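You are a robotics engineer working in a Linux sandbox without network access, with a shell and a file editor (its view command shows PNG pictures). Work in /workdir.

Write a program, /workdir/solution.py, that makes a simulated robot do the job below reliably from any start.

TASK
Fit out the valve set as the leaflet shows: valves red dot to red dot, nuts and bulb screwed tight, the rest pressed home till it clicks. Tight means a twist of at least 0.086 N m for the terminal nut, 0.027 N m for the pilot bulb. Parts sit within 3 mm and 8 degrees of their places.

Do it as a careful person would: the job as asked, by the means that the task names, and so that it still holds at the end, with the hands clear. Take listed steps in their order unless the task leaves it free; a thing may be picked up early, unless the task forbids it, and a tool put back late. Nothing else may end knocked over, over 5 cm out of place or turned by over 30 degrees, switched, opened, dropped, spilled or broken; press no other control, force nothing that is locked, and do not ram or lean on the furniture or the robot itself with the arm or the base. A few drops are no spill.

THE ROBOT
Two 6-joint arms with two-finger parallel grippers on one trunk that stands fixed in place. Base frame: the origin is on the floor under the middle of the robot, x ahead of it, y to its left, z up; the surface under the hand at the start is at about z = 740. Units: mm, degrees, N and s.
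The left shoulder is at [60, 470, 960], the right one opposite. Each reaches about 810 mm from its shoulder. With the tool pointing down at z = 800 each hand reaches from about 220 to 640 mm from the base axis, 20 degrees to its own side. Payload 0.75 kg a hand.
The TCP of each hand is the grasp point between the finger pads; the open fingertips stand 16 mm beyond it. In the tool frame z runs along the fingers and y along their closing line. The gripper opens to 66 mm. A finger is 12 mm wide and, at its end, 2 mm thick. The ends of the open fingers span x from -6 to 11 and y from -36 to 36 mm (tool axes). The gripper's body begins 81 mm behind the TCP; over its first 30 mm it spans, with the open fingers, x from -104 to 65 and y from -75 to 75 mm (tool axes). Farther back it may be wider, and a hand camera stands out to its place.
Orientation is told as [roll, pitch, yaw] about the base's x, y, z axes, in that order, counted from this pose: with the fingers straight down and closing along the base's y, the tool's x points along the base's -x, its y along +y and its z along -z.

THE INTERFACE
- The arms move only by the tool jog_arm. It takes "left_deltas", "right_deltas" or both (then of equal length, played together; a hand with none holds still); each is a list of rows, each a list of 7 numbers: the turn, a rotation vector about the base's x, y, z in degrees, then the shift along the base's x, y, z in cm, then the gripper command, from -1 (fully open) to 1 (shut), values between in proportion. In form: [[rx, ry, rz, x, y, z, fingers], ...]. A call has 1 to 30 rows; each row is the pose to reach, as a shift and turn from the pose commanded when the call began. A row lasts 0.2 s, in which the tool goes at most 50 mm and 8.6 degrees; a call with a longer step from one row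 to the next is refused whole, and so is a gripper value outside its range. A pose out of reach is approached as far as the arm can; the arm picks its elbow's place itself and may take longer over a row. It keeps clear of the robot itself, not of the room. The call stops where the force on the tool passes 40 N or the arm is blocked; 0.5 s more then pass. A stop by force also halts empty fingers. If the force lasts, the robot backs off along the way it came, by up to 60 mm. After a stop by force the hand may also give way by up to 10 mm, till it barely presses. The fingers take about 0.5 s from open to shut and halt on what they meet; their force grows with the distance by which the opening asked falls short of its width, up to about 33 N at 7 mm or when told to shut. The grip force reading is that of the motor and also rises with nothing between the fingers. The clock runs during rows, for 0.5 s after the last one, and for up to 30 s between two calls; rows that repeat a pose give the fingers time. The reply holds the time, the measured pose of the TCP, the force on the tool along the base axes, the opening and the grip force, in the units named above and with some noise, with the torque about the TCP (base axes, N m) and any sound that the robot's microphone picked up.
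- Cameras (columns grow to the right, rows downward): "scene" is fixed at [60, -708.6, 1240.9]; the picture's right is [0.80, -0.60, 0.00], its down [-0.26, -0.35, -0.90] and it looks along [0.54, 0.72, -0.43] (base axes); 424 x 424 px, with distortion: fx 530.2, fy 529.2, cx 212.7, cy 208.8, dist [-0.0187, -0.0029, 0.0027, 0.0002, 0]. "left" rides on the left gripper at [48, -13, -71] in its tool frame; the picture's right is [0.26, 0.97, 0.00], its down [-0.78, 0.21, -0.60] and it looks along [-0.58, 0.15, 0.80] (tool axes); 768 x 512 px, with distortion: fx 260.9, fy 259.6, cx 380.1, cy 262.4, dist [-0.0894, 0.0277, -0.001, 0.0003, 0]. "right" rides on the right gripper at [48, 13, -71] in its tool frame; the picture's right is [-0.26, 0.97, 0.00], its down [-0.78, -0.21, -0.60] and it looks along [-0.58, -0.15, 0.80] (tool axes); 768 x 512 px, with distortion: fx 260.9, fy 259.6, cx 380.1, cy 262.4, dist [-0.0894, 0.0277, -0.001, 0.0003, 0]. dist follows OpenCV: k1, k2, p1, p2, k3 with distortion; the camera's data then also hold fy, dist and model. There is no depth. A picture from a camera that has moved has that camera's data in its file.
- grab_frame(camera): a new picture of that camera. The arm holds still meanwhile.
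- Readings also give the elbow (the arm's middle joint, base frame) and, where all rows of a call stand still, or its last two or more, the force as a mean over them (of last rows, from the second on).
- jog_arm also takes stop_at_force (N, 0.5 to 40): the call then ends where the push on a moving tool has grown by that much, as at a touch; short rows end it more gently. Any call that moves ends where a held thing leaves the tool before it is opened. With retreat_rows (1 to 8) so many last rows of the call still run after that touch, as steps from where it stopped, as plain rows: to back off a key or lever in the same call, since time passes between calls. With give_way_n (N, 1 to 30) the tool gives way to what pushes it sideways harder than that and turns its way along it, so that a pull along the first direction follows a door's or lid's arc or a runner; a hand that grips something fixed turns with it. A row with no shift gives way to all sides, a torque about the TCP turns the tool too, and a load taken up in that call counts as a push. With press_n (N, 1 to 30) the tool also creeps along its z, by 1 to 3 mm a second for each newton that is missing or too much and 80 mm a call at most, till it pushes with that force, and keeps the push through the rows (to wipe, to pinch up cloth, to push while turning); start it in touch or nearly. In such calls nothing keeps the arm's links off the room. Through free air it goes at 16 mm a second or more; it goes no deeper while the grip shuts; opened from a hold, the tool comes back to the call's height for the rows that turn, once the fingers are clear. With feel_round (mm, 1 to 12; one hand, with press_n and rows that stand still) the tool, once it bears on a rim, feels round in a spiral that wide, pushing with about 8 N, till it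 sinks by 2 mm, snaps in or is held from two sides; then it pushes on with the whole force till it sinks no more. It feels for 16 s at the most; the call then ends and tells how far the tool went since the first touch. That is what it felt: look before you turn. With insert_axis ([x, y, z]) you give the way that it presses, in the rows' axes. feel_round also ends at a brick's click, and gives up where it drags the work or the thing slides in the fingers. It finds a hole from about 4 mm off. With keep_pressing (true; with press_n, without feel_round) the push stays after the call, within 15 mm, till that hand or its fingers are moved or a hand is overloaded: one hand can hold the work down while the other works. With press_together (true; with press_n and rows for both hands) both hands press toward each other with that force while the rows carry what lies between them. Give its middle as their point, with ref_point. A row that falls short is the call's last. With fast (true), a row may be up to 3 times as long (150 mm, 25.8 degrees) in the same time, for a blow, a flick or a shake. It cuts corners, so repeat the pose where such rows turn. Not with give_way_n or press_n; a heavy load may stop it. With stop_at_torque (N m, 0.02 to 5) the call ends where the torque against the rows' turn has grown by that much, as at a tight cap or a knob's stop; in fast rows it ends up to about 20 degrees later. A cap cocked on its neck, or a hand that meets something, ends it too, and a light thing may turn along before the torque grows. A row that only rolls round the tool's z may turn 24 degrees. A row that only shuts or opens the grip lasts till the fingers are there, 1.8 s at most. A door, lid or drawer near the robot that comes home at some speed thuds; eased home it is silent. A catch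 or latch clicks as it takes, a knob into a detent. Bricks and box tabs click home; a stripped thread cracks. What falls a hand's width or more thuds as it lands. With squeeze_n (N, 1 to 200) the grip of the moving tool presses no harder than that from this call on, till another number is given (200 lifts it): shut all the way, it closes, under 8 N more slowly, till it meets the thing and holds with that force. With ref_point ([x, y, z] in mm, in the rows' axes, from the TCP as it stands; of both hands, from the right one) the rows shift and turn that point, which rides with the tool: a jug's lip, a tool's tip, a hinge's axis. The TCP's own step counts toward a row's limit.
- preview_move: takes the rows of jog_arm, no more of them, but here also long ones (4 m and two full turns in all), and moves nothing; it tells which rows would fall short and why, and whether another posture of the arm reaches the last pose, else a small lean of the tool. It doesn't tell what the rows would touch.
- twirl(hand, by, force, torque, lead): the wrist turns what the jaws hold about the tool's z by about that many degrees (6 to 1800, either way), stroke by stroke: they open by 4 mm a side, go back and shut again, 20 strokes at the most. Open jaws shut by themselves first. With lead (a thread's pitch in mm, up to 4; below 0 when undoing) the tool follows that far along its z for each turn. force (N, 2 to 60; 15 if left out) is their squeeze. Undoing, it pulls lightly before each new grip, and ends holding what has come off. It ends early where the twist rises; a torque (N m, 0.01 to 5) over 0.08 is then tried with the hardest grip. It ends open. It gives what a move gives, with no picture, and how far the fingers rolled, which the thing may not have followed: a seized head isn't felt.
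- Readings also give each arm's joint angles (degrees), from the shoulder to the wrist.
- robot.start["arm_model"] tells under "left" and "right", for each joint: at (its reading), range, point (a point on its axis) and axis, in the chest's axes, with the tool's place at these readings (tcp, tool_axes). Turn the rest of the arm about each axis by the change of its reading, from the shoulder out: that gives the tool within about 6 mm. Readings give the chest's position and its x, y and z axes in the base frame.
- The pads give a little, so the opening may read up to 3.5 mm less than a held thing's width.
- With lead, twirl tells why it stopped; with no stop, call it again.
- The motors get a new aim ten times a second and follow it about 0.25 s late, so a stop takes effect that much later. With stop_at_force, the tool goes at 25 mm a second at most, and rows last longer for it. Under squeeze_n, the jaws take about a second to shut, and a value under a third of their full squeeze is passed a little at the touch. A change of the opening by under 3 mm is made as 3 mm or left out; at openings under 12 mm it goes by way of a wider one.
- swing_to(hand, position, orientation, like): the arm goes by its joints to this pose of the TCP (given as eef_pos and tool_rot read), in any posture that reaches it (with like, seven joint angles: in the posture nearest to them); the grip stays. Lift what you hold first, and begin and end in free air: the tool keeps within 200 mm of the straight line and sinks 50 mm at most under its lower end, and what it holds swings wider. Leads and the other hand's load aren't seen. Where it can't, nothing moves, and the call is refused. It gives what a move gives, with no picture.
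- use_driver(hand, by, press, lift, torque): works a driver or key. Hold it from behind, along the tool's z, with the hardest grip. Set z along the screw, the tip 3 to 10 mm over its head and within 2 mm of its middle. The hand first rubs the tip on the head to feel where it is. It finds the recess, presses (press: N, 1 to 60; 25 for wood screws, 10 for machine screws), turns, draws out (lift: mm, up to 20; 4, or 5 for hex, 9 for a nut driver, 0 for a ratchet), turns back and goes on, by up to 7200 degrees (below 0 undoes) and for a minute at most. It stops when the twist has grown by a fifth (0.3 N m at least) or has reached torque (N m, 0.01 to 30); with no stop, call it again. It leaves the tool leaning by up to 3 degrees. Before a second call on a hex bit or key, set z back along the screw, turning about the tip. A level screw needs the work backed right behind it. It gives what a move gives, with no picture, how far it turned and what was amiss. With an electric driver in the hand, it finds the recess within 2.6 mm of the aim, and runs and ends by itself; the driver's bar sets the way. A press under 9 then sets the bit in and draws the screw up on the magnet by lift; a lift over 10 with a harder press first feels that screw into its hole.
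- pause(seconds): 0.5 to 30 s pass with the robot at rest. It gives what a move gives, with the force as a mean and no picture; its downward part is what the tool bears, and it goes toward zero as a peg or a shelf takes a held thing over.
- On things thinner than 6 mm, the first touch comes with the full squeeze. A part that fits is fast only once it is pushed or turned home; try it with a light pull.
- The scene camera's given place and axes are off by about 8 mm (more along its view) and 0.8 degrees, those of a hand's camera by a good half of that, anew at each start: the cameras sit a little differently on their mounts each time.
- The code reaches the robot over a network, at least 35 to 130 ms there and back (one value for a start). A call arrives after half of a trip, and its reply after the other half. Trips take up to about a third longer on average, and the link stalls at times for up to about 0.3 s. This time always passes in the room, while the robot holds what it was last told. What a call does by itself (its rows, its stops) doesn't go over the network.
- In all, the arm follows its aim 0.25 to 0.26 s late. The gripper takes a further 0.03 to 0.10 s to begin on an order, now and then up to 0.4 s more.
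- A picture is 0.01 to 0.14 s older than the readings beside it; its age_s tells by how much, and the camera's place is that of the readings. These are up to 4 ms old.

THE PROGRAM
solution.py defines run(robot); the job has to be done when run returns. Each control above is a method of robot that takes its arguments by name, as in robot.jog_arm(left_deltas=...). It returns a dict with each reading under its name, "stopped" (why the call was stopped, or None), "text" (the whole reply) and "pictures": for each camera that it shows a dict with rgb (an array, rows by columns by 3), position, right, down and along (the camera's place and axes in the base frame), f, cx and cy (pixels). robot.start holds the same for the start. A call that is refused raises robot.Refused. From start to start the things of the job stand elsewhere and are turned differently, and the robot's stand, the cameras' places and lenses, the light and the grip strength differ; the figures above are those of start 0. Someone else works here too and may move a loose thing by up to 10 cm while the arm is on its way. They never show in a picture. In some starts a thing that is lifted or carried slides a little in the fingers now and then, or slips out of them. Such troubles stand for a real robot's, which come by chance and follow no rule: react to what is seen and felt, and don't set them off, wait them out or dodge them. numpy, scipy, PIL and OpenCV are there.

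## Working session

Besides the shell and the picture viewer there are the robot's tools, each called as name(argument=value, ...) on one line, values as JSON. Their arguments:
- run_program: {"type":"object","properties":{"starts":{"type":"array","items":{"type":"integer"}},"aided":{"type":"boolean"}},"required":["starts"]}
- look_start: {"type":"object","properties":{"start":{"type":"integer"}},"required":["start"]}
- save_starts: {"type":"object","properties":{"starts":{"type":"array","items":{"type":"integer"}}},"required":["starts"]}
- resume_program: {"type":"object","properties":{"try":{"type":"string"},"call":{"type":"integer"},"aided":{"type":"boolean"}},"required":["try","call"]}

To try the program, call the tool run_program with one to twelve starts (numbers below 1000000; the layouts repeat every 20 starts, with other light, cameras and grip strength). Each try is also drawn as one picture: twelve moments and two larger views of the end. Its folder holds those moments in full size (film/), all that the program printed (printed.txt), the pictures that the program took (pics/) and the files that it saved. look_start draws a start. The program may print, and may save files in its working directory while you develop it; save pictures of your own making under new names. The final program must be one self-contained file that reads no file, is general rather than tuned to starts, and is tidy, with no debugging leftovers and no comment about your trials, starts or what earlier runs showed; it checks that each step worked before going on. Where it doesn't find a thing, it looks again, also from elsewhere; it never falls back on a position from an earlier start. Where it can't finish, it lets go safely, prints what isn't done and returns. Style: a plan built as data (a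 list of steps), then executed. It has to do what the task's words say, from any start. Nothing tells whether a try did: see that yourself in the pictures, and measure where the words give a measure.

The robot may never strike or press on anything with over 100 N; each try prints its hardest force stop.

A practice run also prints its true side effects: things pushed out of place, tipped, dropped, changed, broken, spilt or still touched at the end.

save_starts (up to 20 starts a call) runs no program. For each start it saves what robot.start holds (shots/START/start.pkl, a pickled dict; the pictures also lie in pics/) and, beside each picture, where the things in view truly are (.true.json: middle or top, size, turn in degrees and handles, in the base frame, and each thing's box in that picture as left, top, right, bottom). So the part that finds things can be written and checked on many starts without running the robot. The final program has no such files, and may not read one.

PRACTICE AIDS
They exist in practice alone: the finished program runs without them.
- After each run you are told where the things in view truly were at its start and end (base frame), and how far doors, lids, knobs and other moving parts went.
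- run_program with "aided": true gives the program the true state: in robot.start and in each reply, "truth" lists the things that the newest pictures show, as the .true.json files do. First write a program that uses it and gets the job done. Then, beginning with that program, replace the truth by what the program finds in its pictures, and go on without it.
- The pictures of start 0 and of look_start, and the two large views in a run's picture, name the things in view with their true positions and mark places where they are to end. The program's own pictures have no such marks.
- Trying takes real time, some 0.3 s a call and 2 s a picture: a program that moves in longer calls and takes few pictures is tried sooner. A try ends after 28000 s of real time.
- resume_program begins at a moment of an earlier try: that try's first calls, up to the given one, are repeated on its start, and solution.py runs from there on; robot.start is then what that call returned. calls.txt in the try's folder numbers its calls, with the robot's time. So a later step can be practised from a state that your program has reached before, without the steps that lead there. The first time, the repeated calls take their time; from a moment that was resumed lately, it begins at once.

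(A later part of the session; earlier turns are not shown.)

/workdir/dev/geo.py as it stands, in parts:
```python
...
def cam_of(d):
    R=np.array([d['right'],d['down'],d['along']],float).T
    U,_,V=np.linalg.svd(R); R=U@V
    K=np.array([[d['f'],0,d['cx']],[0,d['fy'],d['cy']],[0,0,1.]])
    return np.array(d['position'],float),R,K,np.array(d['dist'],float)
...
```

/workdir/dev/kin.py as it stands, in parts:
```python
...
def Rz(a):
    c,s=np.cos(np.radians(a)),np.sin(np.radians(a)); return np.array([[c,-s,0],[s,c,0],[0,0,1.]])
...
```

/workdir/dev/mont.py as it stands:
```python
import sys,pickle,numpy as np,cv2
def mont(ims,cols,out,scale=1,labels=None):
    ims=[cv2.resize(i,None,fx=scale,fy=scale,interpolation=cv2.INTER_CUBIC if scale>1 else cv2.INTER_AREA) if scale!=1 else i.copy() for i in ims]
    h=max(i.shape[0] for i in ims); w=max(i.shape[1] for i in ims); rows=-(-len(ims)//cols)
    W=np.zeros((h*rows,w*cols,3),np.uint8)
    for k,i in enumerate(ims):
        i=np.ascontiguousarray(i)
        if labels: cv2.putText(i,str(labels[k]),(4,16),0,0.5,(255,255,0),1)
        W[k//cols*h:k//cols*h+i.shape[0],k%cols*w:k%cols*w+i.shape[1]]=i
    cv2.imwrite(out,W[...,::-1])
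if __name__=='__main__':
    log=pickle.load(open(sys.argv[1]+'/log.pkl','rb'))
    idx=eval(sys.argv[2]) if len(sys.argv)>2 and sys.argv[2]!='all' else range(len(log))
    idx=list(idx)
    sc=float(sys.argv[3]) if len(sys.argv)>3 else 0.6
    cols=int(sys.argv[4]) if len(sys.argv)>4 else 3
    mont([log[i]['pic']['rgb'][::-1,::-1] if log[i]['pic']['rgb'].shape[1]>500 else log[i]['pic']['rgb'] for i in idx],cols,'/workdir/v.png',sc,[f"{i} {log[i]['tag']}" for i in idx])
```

View /workdir/v.png

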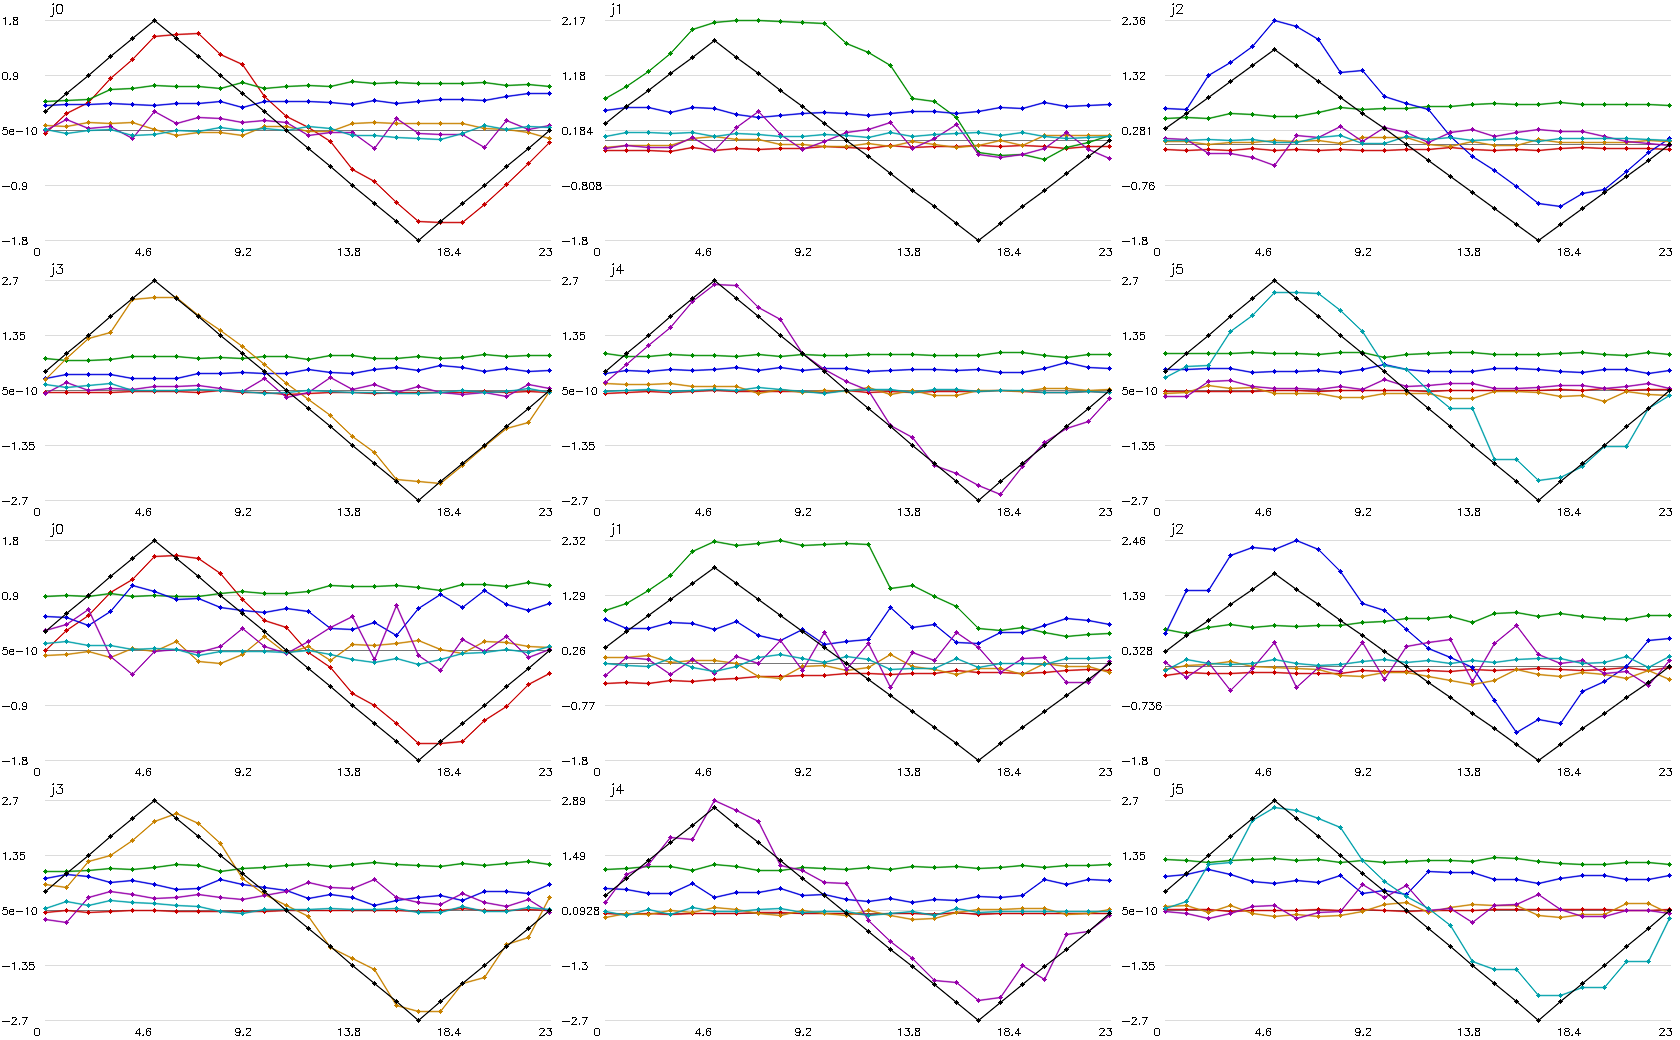

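```bash
cd /workdir && cat > dev/x1.py <<'E'
import time
def run(robot):
    t0=time.time(); print('begin',t0%10000)
    def T(tag,f):
        t=time.time(); r=f(); print(tag,round(time.time()-t,2),r.get('time'),end=' | ')
    for k in range(2):
        T('pause5',lambda:robot.pause(seconds=5))
        T('jog1',lambda:robot.jog_arm(left_deltas=[[0,0,0,0,1,0,-1]]))
        T('jog20',lambda:robot.jog_arm(left_deltas=[[0,0,0,0,.1*i,0,-1] for i in range(20)]))
        T('pic',lambda:robot.grab_frame(camera='left'))
        T('scene',lambda:robot.grab_frame(camera='scene'))
        T('prev',lambda:robot.preview_move(left_deltas=[[0,0,0,0,1,0,-1]]))
        c=time.process_time()
        while time.process_time()-c<2: pass
        T('jog1 after 2s cpu',lambda:robot.jog_arm(left_deltas=[[0,0,0,0,1,0,-1]]))
    print('end',time.time()%10000)
E
cat dev/x1.py > solution.py; (for i in $(seq 12); do sleep 8; top -b -n1 | sed -n 8,10p; done > top.log 2>&1 &)
```

```text
(no output)
```

run_program(starts=[14,34,54,74,94,114])

```text
start 14: the program ran to its end; ended at 28 s after 14 calls; force stops 0; side effects: none; picture: runs/007_start14/film.png
truly, at the start (base frame, mm): valve set case middle [495.0, 4.0, 777.0], turned -91.0 degrees; copper strap middle [500.0, -240.0, 760.0], turned -94.0 degrees; silvered valve middle [462.0, 229.0, 791.0], turned -93.0 degrees; silvered valve middle [590.0, 223.0, 791.0], turned -93.0 degrees; silvered valve middle [398.0, 232.0, 791.0], turned -93.0 degrees; blue valve middle [526.0, 226.0, 791.0], turned -93.0 degrees; red coil middle [572.0, 282.0, 787.0], turned -93.0 degrees; green coil middle [422.0, 289.0, 787.0], turned -93.0 degrees; yellow coil middle [497.0, 286.0, 787.0], turned -93.0 degrees; plug-in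 condenser middle [546.0, -301.0, 773.0], turned -94.0 degrees; resistor cartridge middle [549.0, -243.0, 754.0], turned -94.0 degrees; tuning wheel middle [614.0, -243.0, 758.0], turned -94.0 degrees; tuning wheel middle [610.0, -303.0, 758.0], turned -94.0 degrees; small knob middle [460.0, -233.0, 756.0], turned -94.0 degrees; small knob middle [456.0, -293.0, 756.0], turned -94.0 degrees; terminal nut middle [419.0, -230.0, 753.0], turned -94.0 degrees
truly, at the end (base frame, mm): valve set case middle [495.0, 4.0, 777.0], turned -91.0 degrees; copper strap middle [500.0, -240.0, 760.0], turned -94.0 degrees; silvered valve middle [462.0, 229.0, 791.0], turned -93.0 degrees; silvered valve middle [590.0, 223.0, 791.0], turned -93.0 degrees; silvered valve middle [398.0, 232.0, 791.0], turned -93.0 degrees; blue valve middle [526.0, 226.0, 791.0], turned -93.0 degrees; red coil middle [572.0, 282.0, 787.0], turned -93.0 degrees; green coil middle [422.0, 289.0, 787.0], turned -93.0 degrees; yellow coil middle [497.0, 286.0, 787.0], turned -93.0 degrees; plug-in condenser middle [546.0, -301.0, 773.0], turned -94.0 degrees; resistor cartridge middle [549.0, -243.0, 754.0], turned -94.0 degrees; tuning wheel middle [614.0, -243.0, 758.0], turned -94.0 degrees; tuning wheel middle [610.0, -303.0, 758.0], turned -94.0 degrees; small knob middle [460.0, -233.0, 756.0], turned -94.0 degrees; small knob middle [456.0, -293.0, 756.0], turned -94.0 degrees; terminal nut middle [419.0, -230.0, 753.0], turned -94.0 degrees
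begin 1349.8507950305939
pause5 8.93 5.6 | jog1 2.3 6.3 | jog20 7.43 10.9 | pic 3.13 None | scene 1.39 None | prev 0.31 None | jog1 after 2s cpu 5.69 13.8 | pause5 10.83 19.4 | jog1 2.48 20.1 | jog20 7.42 24.7 | pic 2.49 None | scene 1.29 None | prev 0.26 None | jog1 after 2s cpu 4.55 27.6 | end 1412.4605503082275

start 34: the program ran to its end; ended at 28 s after 14 calls; force stops 0; side effects: none; picture: runs/007_start34/film.png
truly, at the start (base frame, mm): valve set case middle [495.0, 4.0, 777.0], turned -91.0 degrees; copper strap middle [500.0, -240.0, 760.0], turned -94.0 degrees; silvered valve middle [462.0, 229.0, 791.0], turned -93.0 degrees; silvered valve middle [590.0, 223.0, 791.0], turned -93.0 degrees; silvered valve middle [398.0, 232.0, 791.0], turned -93.0 degrees; blue valve middle [526.0, 226.0, 791.0], turned -93.0 degrees; red coil middle [572.0, 282.0, 787.0], turned -93.0 degrees; green coil middle [422.0, 289.0, 787.0], turned -93.0 degrees; yellow coil middle [497.0, 286.0, 787.0], turned -93.0 degrees; plug-in condenser middle [546.0, -301.0, 773.0], turned -94.0 degrees; resistor cartridge middle [549.0, -243.0, 754.0], turned -94.0 degrees; tuning wheel middle [614.0, -243.0, 758.0], turned -94.0 degrees; tuning wheel middle [610.0, -303.0, 758.0], turned -94.0 degrees; small knob middle [460.0, -233.0, 756.0], turned -94.0 degrees; small knob middle [456.0, -293.0, 756.0], turned -94.0 degrees; terminal nut middle [419.0, -230.0, 753.0], turned -94.0 degrees
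truly, at the end (base frame, mm): valve set case middle [495.0, 4.0, 777.0], turned -91.0 degrees; copper strap middle [500.0, -240.0, 760.0], turned -94.0 degrees; silvered valve middle [462.0, 229.0, 791.0], turned -93.0 degrees; silvered valve middle [590.0, 223.0, 791.0], turned -93.0 degrees; silvered valve middle [398.0, 232.0, 791.0], turned -93.0 degrees; blue valve middle [526.0, 226.0, 791.0], turned -93.0 degrees; red coil middle [572.0, 282.0, 787.0], turned -93.0 degrees; green coil middle [422.0, 289.0, 787.0], turned -93.0 degrees; yellow coil middle [497.0, 286.0, 787.0], turned -93.0 degrees; plug-in condenser middle [546.0, -301.0, 773.0], turned -94.0 degrees; resistor cartridge middle [549.0, -243.0, 754.0], turned -94.0 degrees; tuning wheel middle [614.0, -243.0, 758.0], turned -94.0 degrees; tuning wheel middle [610.0, -303.0, 758.0], turned -94.0 degrees; small knob middle [460.0, -233.0, 756.0], turned -94.0 degrees; small knob middle [456.0, -293.0, 756.0], turned -94.0 degrees; terminal nut middle [419.0, -230.0, 753.0], turned -94.0 degrees
begin 1307.5106146335602
pause5 8.94 5.6 | jog1 2.5 6.3 | jog20 5.7 10.9 | pic 2.69 None | scene 1.31 None | prev 0.24 None | jog1 after 2s cpu 5.75 13.8 | pause5 10.65 19.4 | jog1 2.69 20.2 | jog20 8.17 24.8 | pic 2.81 None | scene 1.27 None | prev 0.21 None | jog1 after 2s cpu 6.16 27.8 | end 1371.072482585907

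start 54: the program ran to its end; ended at 29 s after 14 calls; force stops 0; side effects: none; picture: runs/007_start54/film.png
truly, at the start (base frame, mm): valve set case middle [495.0, 4.0, 777.0], turned -91.0 degrees; copper strap middle [500.0, -239.0, 760.0], turned -94.0 degrees; silvered valve middle [462.0, 229.0, 791.0], turned -93.0 degrees; silvered valve middle [590.0, 223.0, 791.0], turned -93.0 degrees; silvered valve middle [398.0, 232.0, 791.0], turned -93.0 degrees; blue valve middle [526.0, 226.0, 791.0], turned -93.0 degrees; red coil middle [572.0, 282.0, 787.0], turned -93.0 degrees; green coil middle [422.0, 289.0, 787.0], turned -93.0 degrees; yellow coil middle [497.0, 286.0, 787.0], turned -93.0 degrees; plug-in condenser middle [546.0, -301.0, 773.0], turned -94.0 degrees; resistor cartridge middle [549.0, -243.0, 754.0], turned -94.0 degrees; tuning wheel middle [614.0, -243.0, 758.0], turned -94.0 degrees; tuning wheel middle [610.0, -303.0, 758.0], turned -94.0 degrees; small knob middle [460.0, -233.0, 756.0], turned -94.0 degrees; small knob middle [456.0, -293.0, 756.0], turned -94.0 degrees; terminal nut middle [419.0, -230.0, 753.0], turned -94.0 degrees
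truly, at the end (base frame, mm): valve set case middle [495.0, 4.0, 777.0], turned -91.0 degrees; copper strap middle [500.0, -239.0, 760.0], turned -94.0 degrees; silvered valve middle [462.0, 229.0, 791.0], turned -93.0 degrees; silvered valve middle [590.0, 223.0, 791.0], turned -93.0 degrees; silvered valve middle [398.0, 232.0, 791.0], turned -93.0 degrees; blue valve middle [526.0, 226.0, 791.0], turned -93.0 degrees; red coil middle [572.0, 282.0, 787.0], turned -93.0 degrees; green coil middle [422.0, 289.0, 787.0], turned -93.0 degrees; yellow coil middle [497.0, 286.0, 787.0], turned -93.0 degrees; plug-in condenser middle [546.0, -301.0, 773.0], turned -94.0 degrees; resistor cartridge middle [549.0, -243.0, 754.0], turned -94.0 degrees; tuning wheel middle [614.0, -243.0, 758.0], turned -94.0 degrees; tuning wheel middle [610.0, -303.0, 758.0], turned -94.0 degrees; small knob middle [460.0, -233.0, 756.0], turned -94.0 degrees; small knob middle [456.0, -293.0, 756.0], turned -94.0 degrees; terminal nut middle [419.0, -230.0, 753.0], turned -94.0 degrees
begin 1305.056364774704
pause5 11.39 5.6 | jog1 2.86 6.6 | jog20 9.78 11.3 | pic 3.14 None | scene 1.44 None | prev 0.34 None | jog1 after 2s cpu 6.04 14.5 | pause5 9.53 20.1 | jog1 2.73 21.0 | jog20 6.83 25.6 | pic 3.47 None | scene 1.43 None | prev 0.44 None | jog1 after 2s cpu 5.95 28.9 | end 1377.2777523994446

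start 74: the program ran to its end; ended at 28 s after 14 calls; force stops 0; side effects: none; picture: runs/007_start74/film.png
truly, at the start (base frame, mm): valve set case middle [495.0, 4.0, 777.0], turned -91.0 degrees; copper strap middle [500.0, -240.0, 760.0], turned -94.0 degrees; silvered valve middle [462.0, 229.0, 791.0], turned -93.0 degrees; silvered valve middle [590.0, 223.0, 791.0], turned -93.0 degrees; silvered valve middle [398.0, 232.0, 791.0], turned -93.0 degrees; blue valve middle [526.0, 226.0, 791.0], turned -93.0 degrees; red coil middle [572.0, 282.0, 787.0], turned -93.0 degrees; green coil middle [422.0, 289.0, 787.0], turned -93.0 degrees; yellow coil middle [497.0, 286.0, 787.0], turned -93.0 degrees; plug-in condenser middle [546.0, -301.0, 773.0], turned -94.0 degrees; resistor cartridge middle [549.0, -243.0, 754.0], turned -94.0 degrees; tuning wheel middle [614.0, -243.0, 758.0], turned -94.0 degrees; tuning wheel middle [610.0, -303.0, 758.0], turned -94.0 degrees; small knob middle [460.0, -233.0, 756.0], turned -94.0 degrees; small knob middle [456.0, -293.0, 756.0], turned -94.0 degrees; terminal nut middle [419.0, -230.0, 753.0], turned -94.0 degrees
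truly, at the end (base frame, mm): valve set case middle [495.0, 4.0, 777.0], turned -91.0 degrees; copper strap middle [500.0, -240.0, 760.0], turned -94.0 degrees; silvered valve middle [462.0, 229.0, 791.0], turned -93.0 degrees; silvered valve middle [590.0, 223.0, 791.0], turned -93.0 degrees; silvered valve middle [398.0, 232.0, 791.0], turned -93.0 degrees; blue valve middle [526.0, 226.0, 791.0], turned -93.0 degrees; red coil middle [572.0, 282.0, 787.0], turned -93.0 degrees; green coil middle [422.0, 289.0, 787.0], turned -93.0 degrees; yellow coil middle [497.0, 286.0, 787.0], turned -93.0 degrees; plug-in condenser middle [546.0, -301.0, 773.0], turned -94.0 degrees; resistor cartridge middle [549.0, -243.0, 754.0], turned -94.0 degrees; tuning wheel middle [614.0, -243.0, 758.0], turned -94.0 degrees; tuning wheel middle [610.0, -303.0, 758.0], turned -94.0 degrees; small knob middle [460.0, -233.0, 756.0], turned -94.0 degrees; small knob middle [456.0, -293.0, 756.0], turned -94.0 degrees; terminal nut middle [419.0, -230.0, 753.0], turned -94.0 degrees
begin 1343.1646749973297
pause5 9.81 5.6 | jog1 2.55 6.3 | jog20 9.14 10.9 | pic 3.06 None | scene 1.01 None | prev 0.24 None | jog1 after 2s cpu 5.03 13.8 | pause5 9.79 19.3 | jog1 1.76 20.1 | jog20 10.91 24.6 | pic 2.39 None | scene 1.18 None | prev 0.22 None | jog1 after 2s cpu 4.27 27.5 | end 1409.336134672165

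start 94: the program ran to its end; ended at 28 s after 14 calls; force stops 0; side effects: none; picture: runs/007_start94/film.png
truly, at the start (base frame, mm): valve set case middle [495.0, 4.0, 777.0], turned -91.0 degrees; copper strap middle [500.0, -239.0, 760.0], turned -94.0 degrees; silvered valve middle [462.0, 229.0, 791.0], turned -93.0 degrees; silvered valve middle [590.0, 223.0, 791.0], turned -93.0 degrees; silvered valve middle [398.0, 232.0, 791.0], turned -93.0 degrees; blue valve middle [526.0, 226.0, 791.0], turned -93.0 degrees; red coil middle [572.0, 282.0, 787.0], turned -93.0 degrees; green coil middle [422.0, 289.0, 787.0], turned -93.0 degrees; yellow coil middle [497.0, 286.0, 787.0], turned -93.0 degrees; plug-in condenser middle [546.0, -301.0, 773.0], turned -94.0 degrees; resistor cartridge middle [549.0, -243.0, 754.0], turned -94.0 degrees; tuning wheel middle [614.0, -243.0, 758.0], turned -94.0 degrees; tuning wheel middle [610.0, -303.0, 758.0], turned -94.0 degrees; small knob middle [460.0, -233.0, 756.0], turned -94.0 degrees; small knob middle [456.0, -293.0, 756.0], turned -94.0 degrees; terminal nut middle [419.0, -230.0, 753.0], turned -94.0 degrees
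truly, at the end (base frame, mm): valve set case middle [495.0, 4.0, 777.0], turned -91.0 degrees; copper strap middle [500.0, -239.0, 760.0], turned -94.0 degrees; silvered valve middle [462.0, 229.0, 791.0], turned -93.0 degrees; silvered valve middle [590.0, 223.0, 791.0], turned -93.0 degrees; silvered valve middle [398.0, 232.0, 791.0], turned -93.0 degrees; blue valve middle [526.0, 226.0, 791.0], turned -93.0 degrees; red coil middle [572.0, 282.0, 787.0], turned -93.0 degrees; green coil middle [422.0, 289.0, 787.0], turned -93.0 degrees; yellow coil middle [497.0, 286.0, 787.0], turned -93.0 degrees; plug-in condenser middle [546.0, -301.0, 773.0], turned -94.0 degrees; resistor cartridge middle [549.0, -243.0, 754.0], turned -94.0 degrees; tuning wheel middle [614.0, -243.0, 758.0], turned -94.0 degrees; tuning wheel middle [610.0, -303.0, 758.0], turned -94.0 degrees; small knob middle [460.0, -233.0, 756.0], turned -94.0 degrees; small knob middle [456.0, -293.0, 756.0], turned -94.0 degrees; terminal nut middle [419.0, -230.0, 753.0], turned -94.0 degrees
begin 1307.7740383148193
pause5 11.42 5.6 | jog1 2.47 6.3 | jog20 6.68 10.9 | pic 2.8 None | scene 1.39 None | prev 0.21 None | jog1 after 2s cpu 5.04 13.9 | pause5 11.55 19.4 | jog1 2.03 20.2 | jog20 7.86 24.8 | pic 3.31 None | scene 1.24 None | prev 0.22 None | jog1 after 2s cpu 4.34 27.8 | end 1374.9641811847687

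start 114: the program ran to its end; ended at 28 s after 14 calls; force stops 0; side effects: none; picture: runs/007_start114/film.png
truly, at the start (base frame, mm): valve set case middle [495.0, 4.0, 777.0], turned -91.0 degrees; copper strap middle [500.0, -239.0, 760.0], turned -94.0 degrees; silvered valve middle [462.0, 229.0, 791.0], turned -93.0 degrees; silvered valve middle [590.0, 223.0, 791.0], turned -93.0 degrees; silvered valve middle [398.0, 232.0, 791.0], turned -93.0 degrees; blue valve middle [526.0, 226.0, 791.0], turned -93.0 degrees; red coil middle [572.0, 282.0, 787.0], turned -93.0 degrees; green coil middle [422.0, 289.0, 787.0], turned -93.0 degrees; yellow coil middle [497.0, 286.0, 787.0], turned -93.0 degrees; plug-in condenser middle [546.0, -301.0, 773.0], turned -94.0 degrees; resistor cartridge middle [549.0, -243.0, 754.0], turned -94.0 degrees; tuning wheel middle [614.0, -243.0, 758.0], turned -94.0 degrees; tuning wheel middle [610.0, -303.0, 758.0], turned -94.0 degrees; small knob middle [460.0, -233.0, 756.0], turned -94.0 degrees; small knob middle [456.0, -293.0, 756.0], turned -94.0 degrees; terminal nut middle [419.0, -230.0, 753.0], turned -94.0 degrees
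truly, at the end (base frame, mm): valve set case middle [495.0, 4.0, 777.0], turned -91.0 degrees; copper strap middle [500.0, -239.0, 760.0], turned -94.0 degrees; silvered valve middle [462.0, 229.0, 791.0], turned -93.0 degrees; silvered valve middle [590.0, 223.0, 791.0], turned -93.0 degrees; silvered valve middle [398.0, 232.0, 791.0], turned -93.0 degrees; blue valve middle [526.0, 226.0, 791.0], turned -93.0 degrees; red coil middle [572.0, 282.0, 787.0], turned -93.0 degrees; green coil middle [422.0, 289.0, 787.0], turned -93.0 degrees; yellow coil middle [497.0, 286.0, 787.0], turned -93.0 degrees; plug-in condenser middle [546.0, -301.0, 773.0], turned -94.0 degrees; resistor cartridge middle [549.0, -243.0, 754.0], turned -94.0 degrees; tuning wheel middle [614.0, -243.0, 758.0], turned -94.0 degrees; tuning wheel middle [610.0, -303.0, 758.0], turned -94.0 degrees; small knob middle [460.0, -233.0, 756.0], turned -94.0 degrees; small knob middle [456.0, -293.0, 756.0], turned -94.0 degrees; terminal nut middle [419.0, -230.0, 753.0], turned -94.0 degrees
begin 1307.0946736335754
pause5 8.77 5.6 | jog1 3.01 6.6 | jog20 9.06 11.2 | pic 3.19 None | scene 1.44 None | prev 0.31 None | jog1 after 2s cpu 4.3 14.2 | pause5 9.26 19.8 | jog1 2.63 20.6 | jog20 7.85 25.2 | pic 3.13 None | scene 2.15 None | prev 0.3 None | jog1 after 2s cpu 5.82 28.2 | end 1374.656364440918
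```

```bash
cd /workdir; ls runs; for d in $(ls -d runs/* | tail -6); do cat $d/printed.txt; done; head -12 top.log
```

```text
002_start6
003_start0
004_start0
005_start14
006_start14
007_start114
007_start14
007_start34
007_start54
007_start74
007_start94
begin 1307.0946736335754
pause5 8.77 5.6 | jog1 3.01 6.6 | jog20 9.06 11.2 | pic 3.19 None | scene 1.44 None | prev 0.31 None | jog1 after 2s cpu 4.3 14.2 | pause5 9.26 19.8 | jog1 2.63 20.6 | jog20 7.85 25.2 | pic 3.13 None | scene 2.15 None | prev 0.3 None | jog1 after 2s cpu 5.82 28.2 | end 1374.656364440918
begin 1349.8507950305939
pause5 8.93 5.6 | jog1 2.3 6.3 | jog20 7.43 10.9 | pic 3.13 None | scene 1.39 None | prev 0.31 None | jog1 after 2s cpu 5.69 13.8 | pause5 10.83 19.4 | jog1 2.48 20.1 | jog20 7.42 24.7 | pic 2.49 None | scene 1.29 None | prev 0.26 None | jog1 after 2s cpu 4.55 27.6 | end 1412.4605503082275
begin 1307.5106146335602
pause5 8.94 5.6 | jog1 2.5 6.3 | jog20 5.7 10.9 | pic 2.69 None | scene 1.31 None | prev 0.24 None | jog1 after 2s cpu 5.75 13.8 | pause5 10.65 19.4 | jog1 2.69 20.2 | jog20 8.17 24.8 | pic 2.81 None | scene 1.27 None | prev 0.21 None | jog1 after 2s cpu 6.16 27.8 | end 1371.072482585907
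begin 1305.056364774704
pause5 11.39 5.6 | jog1 2.86 6.6 | jog20 9.78 11.3 | pic 3.14 None | scene 1.44 None | prev 0.34 None | jog1 after 2s cpu 6.04 14.5 | pause5 9.53 20.1 | jog1 2.73 21.0 | jog20 6.83 25.6 | pic 3.47 None | scene 1.43 None | prev 0.44 None | jog1 after 2s cpu 5.95 28.9 | end 1377.2777523994446
begin 1343.1646749973297
pause5 9.81 5.6 | jog1 2.55 6.3 | jog20 9.14 10.9 | pic 3.06 None | scene 1.01 None | prev 0.24 None | jog1 after 2s cpu 5.03 13.8 | pause5 9.79 19.3 | jog1 1.76 20.1 | jog20 10.91 24.6 | pic 2.39 None | scene 1.18 None | prev 0.22 None | jog1 after 2s cpu 4.27 27.5 | end 1409.336134672165
begin 1307.7740383148193
pause5 11.42 5.6 | jog1 2.47 6.3 | jog20 6.68 10.9 | pic 2.8 None | scene 1.39 None | prev 0.21 None | jog1 after 2s cpu 5.04 13.9 | pause5 11.55 19.4 | jog1 2.03 20.2 | jog20 7.86 24.8 | pic 3.31 None | scene 1.24 None | prev 0.22 None | jog1 after 2s cpu 4.34 27.8 | end 1374.9641811847687
    1 root      10 -10   65456  12928   9916 S   0.0   0.3   0:09.05 process_a+
    2 root      20   0       0      0      0 S   0.0   0.0   0:00.00 kthreadd
    3 root      20   0       0      0      0 S   0.0   0.0   0:00.00 pool_work+
    1 root      10 -10   64936  12612   9916 S   0.0   0.3   0:09.07 process_a+
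    2 root      20   0       0      0      0 S   0.0   0.0   0:00.00 kthreadd
    3 root      20   0       0      0      0 S   0.0   0.0   0:00.00 pool_work+
    1 root      10 -10   64940  12616   9916 S   0.0   0.3   0:09.09 process_a+
    2 root      20   0       0      0      0 S   0.0   0.0   0:00.00 kthreadd
    3 root      20   0       0      0      0 S   0.0   0.0   0:00.00 pool_work+
    1 root      10 -10   64940  12616   9916 S   0.0   0.3   0:09.11 process_a+
    2 root      20   0       0      0      0 S   0.0   0.0   0:00.00 kthreadd
    3 root      20   0       0      0      0 S   0.0   0.0   0:00.00 pool_work+
```

```bash
cd /workdir
python3 - <<'E'
import sys; sys.path.insert(0,'dev')
from mont import *
log=pickle.load(open('runs/005_start14/log.pkl','rb'))
f=lambda i,x,y,w,h: (np.clip((log[i]['pic']['rgb'][::-1,::-1][y:y+h,x:x+w]/255.)**.7,0,1)*255).astype(np.uint8)
mont([f(25,260,250,280,200),f(24,20,300,280,200),f(19,320,290,280,200),f(26,200,270,280,200),f(23,160,290,280,200),f(41,200,250,280,200)],2,'v.png',3)
E
```

```text
(no output)
```

View /workdir/v.png

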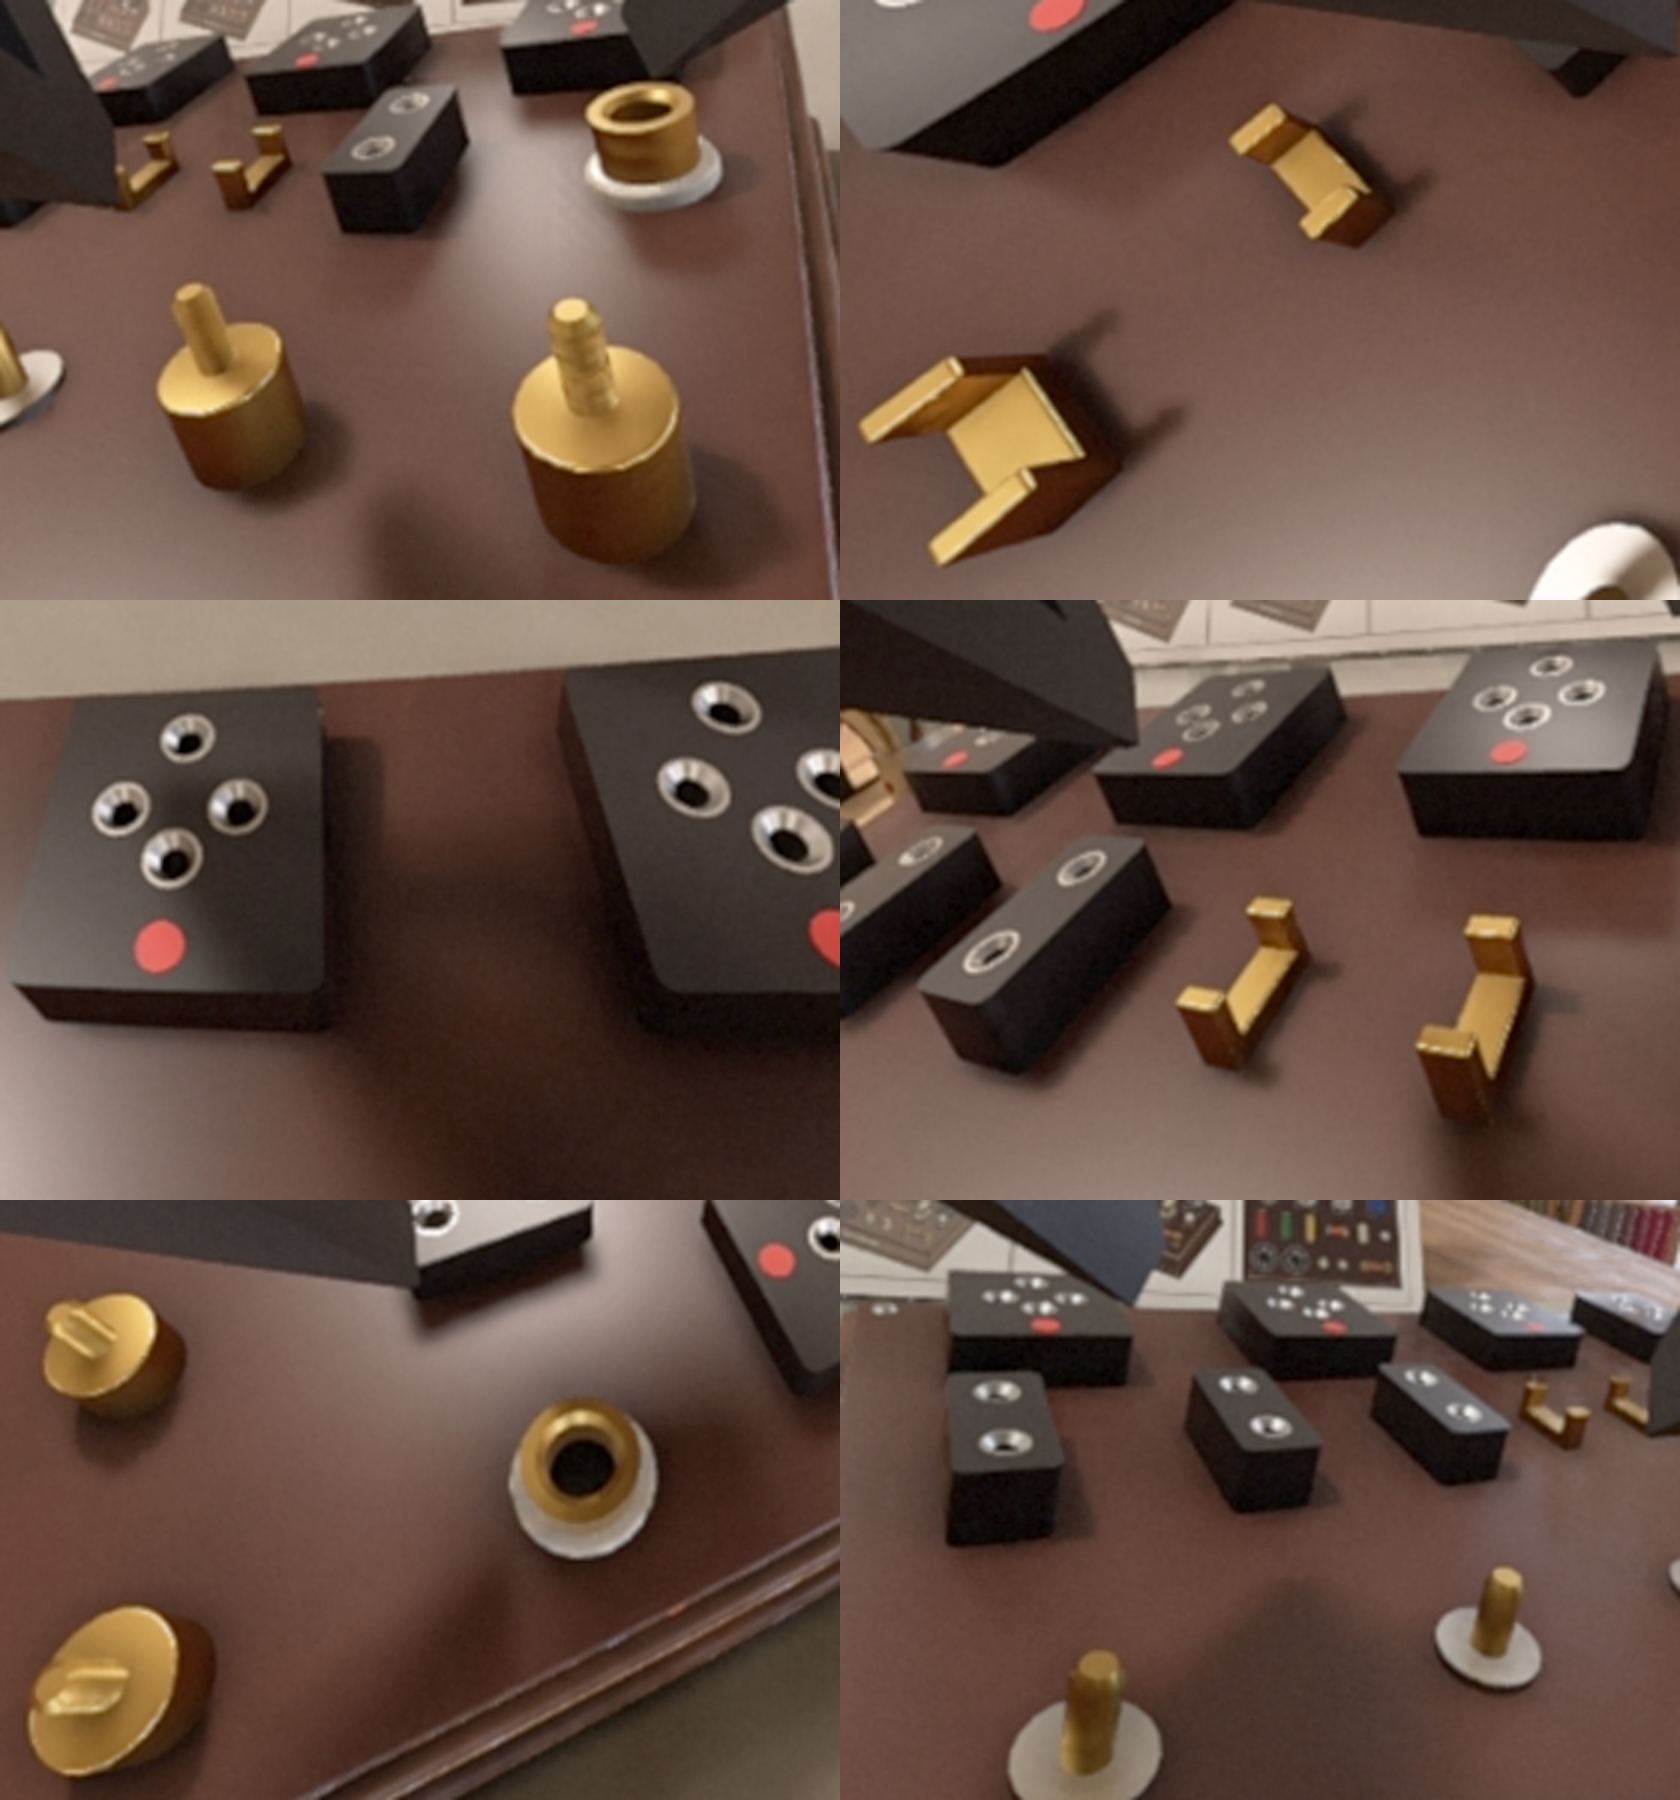

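```bash
cd /workdir; cat > dev/rect.py <<'E'
import sys; sys.path.insert(0,'dev')
from mont import *; from geo import *; from kin import Rz
def rect(d,o,yaw,z,hw,hh,s=3,pose=None):
    p,R,K,D=cam_of(d)
    if pose is not None: p,R=pose
    u,v=np.meshgrid(np.arange(-hw*s,hw*s)/s,-np.arange(-hh*s,hh*s)/s)
    P=np.stack([u,v,0*u],-1)@Rz(yaw).T+[o[0],o[1],z]
    C=(P-p)@R; x=C[...,:2]/np.maximum(C[...,2:],1); r2=(x**2).sum(-1,keepdims=True); x=x*(1+D[0]*r2+D[1]*r2*r2)
    im=cv2.remap(d['rgb'],(x[...,0]*K[0,0]+K[0,2]).astype('f4'),(x[...,1]*K[1,1]+K[1,2]).astype('f4'),cv2.INTER_CUBIC)
    im=(((im/255.)**.7)*255).astype(np.uint8)
    for g in range(-200,201,20):
        cv2.putText(im,str(g),(int((g+hw)*s)-8,10),0,.35,(255,255,0)); cv2.putText(im,str(g),(0,int((hh-g)*s)+3),0,.35,(255,255,0))
        for h in range(-200,201,20): cv2.circle(im,(int((g+hw)*s),int((hh-h)*s)),1,(0,255,255),-1)
    return im
if __name__=='__main__':
    log=pickle.load(open('runs/005_start14/log.pkl','rb'))
    mont([rect(log[14]['pic'],(495,4),-91,795,170,115,2.5),rect(log[33]['pic'],(495,4),-91,795,170,115,2.5),rect(log[0]['pic'],(520,-270),-4,748,170,115,2.5),rect(log[49]['pic'],(495,255),-3,760,170,115,2.5)],2,'v.png')
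E
python3 dev/rect.py; python3 - <<'E'
import json,numpy as np,sys
sys.path.insert(0,'/workdir/dev')
from kin import Rz
acc={}
for s in range(20):
    T=json.load(open(f'/workdir/shots/{s}/pics/000_scene.true.json'))['things']
    for grp,names in (('board',['copper strap','plug-in condenser','resistor cartridge','tuning wheel','small knob','terminal nut']),('rack',['silvered valve','blue valve','red coil','green coil','yellow coil'])):
        L=[t for t in T if t['name'] in names]; P=np.array([t['centre'] for t in L]); yaw=np.mean([t['yaw'] for t in L])
        Q=(P-P.mean(0)*[1,1,0])@Rz(yaw)
        acc.setdefault(grp,[]).append(Q); acc[grp+'n']=[t['name'] for t in L]
for g in('board','rack'):
    A=np.array(acc[g])
    for n,m,s in zip(acc[g+'n'],A.mean(0),A.std(0)): print(n,m.round(1),s.round(1))
E
```

```text
copper strap [-19.8 -20.8 760. ] [0.3 0.3 0. ]
plug-in condenser [ 38.2  29.2 773. ] [0.3 0.3 0. ]
resistor cartridge [-19.7  28.7 754. ] [0.3 0.2 0. ]
tuning wheel [-23.8  93.  758. ] [0.5 0.3 0. ]
tuning wheel [ 36.3  93.2 758. ] [0.6 0.3 0. ]
small knob [-23.8 -60.8 756. ] [0.4 0.3 0. ]
small knob [ 36.3 -60.8 756. ] [0.4 0.3 0. ]
terminal nut [ -23.7 -101.7  753. ] [0.6 0.3 0. ]
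silvered valve [ 24.9 -31.9 791. ] [0.3 0.2 0. ]
silvered valve [ 24.6  96.1 791. ] [0.6 0.2 0. ]
silvered valve [ 25.2 -95.9 791. ] [0.4 0.3 0. ]
blue valve [ 24.7  32.2 791. ] [0.3 0.3 0. ]
red coil [-33.3  74.8 787. ] [0.4 0.3 0. ]
green coil [-32.9 -75.1 787. ] [0.4 0.2 0. ]
yellow coil [-33.2  -0.1 787. ] [0.3 0.3 0. ]
```

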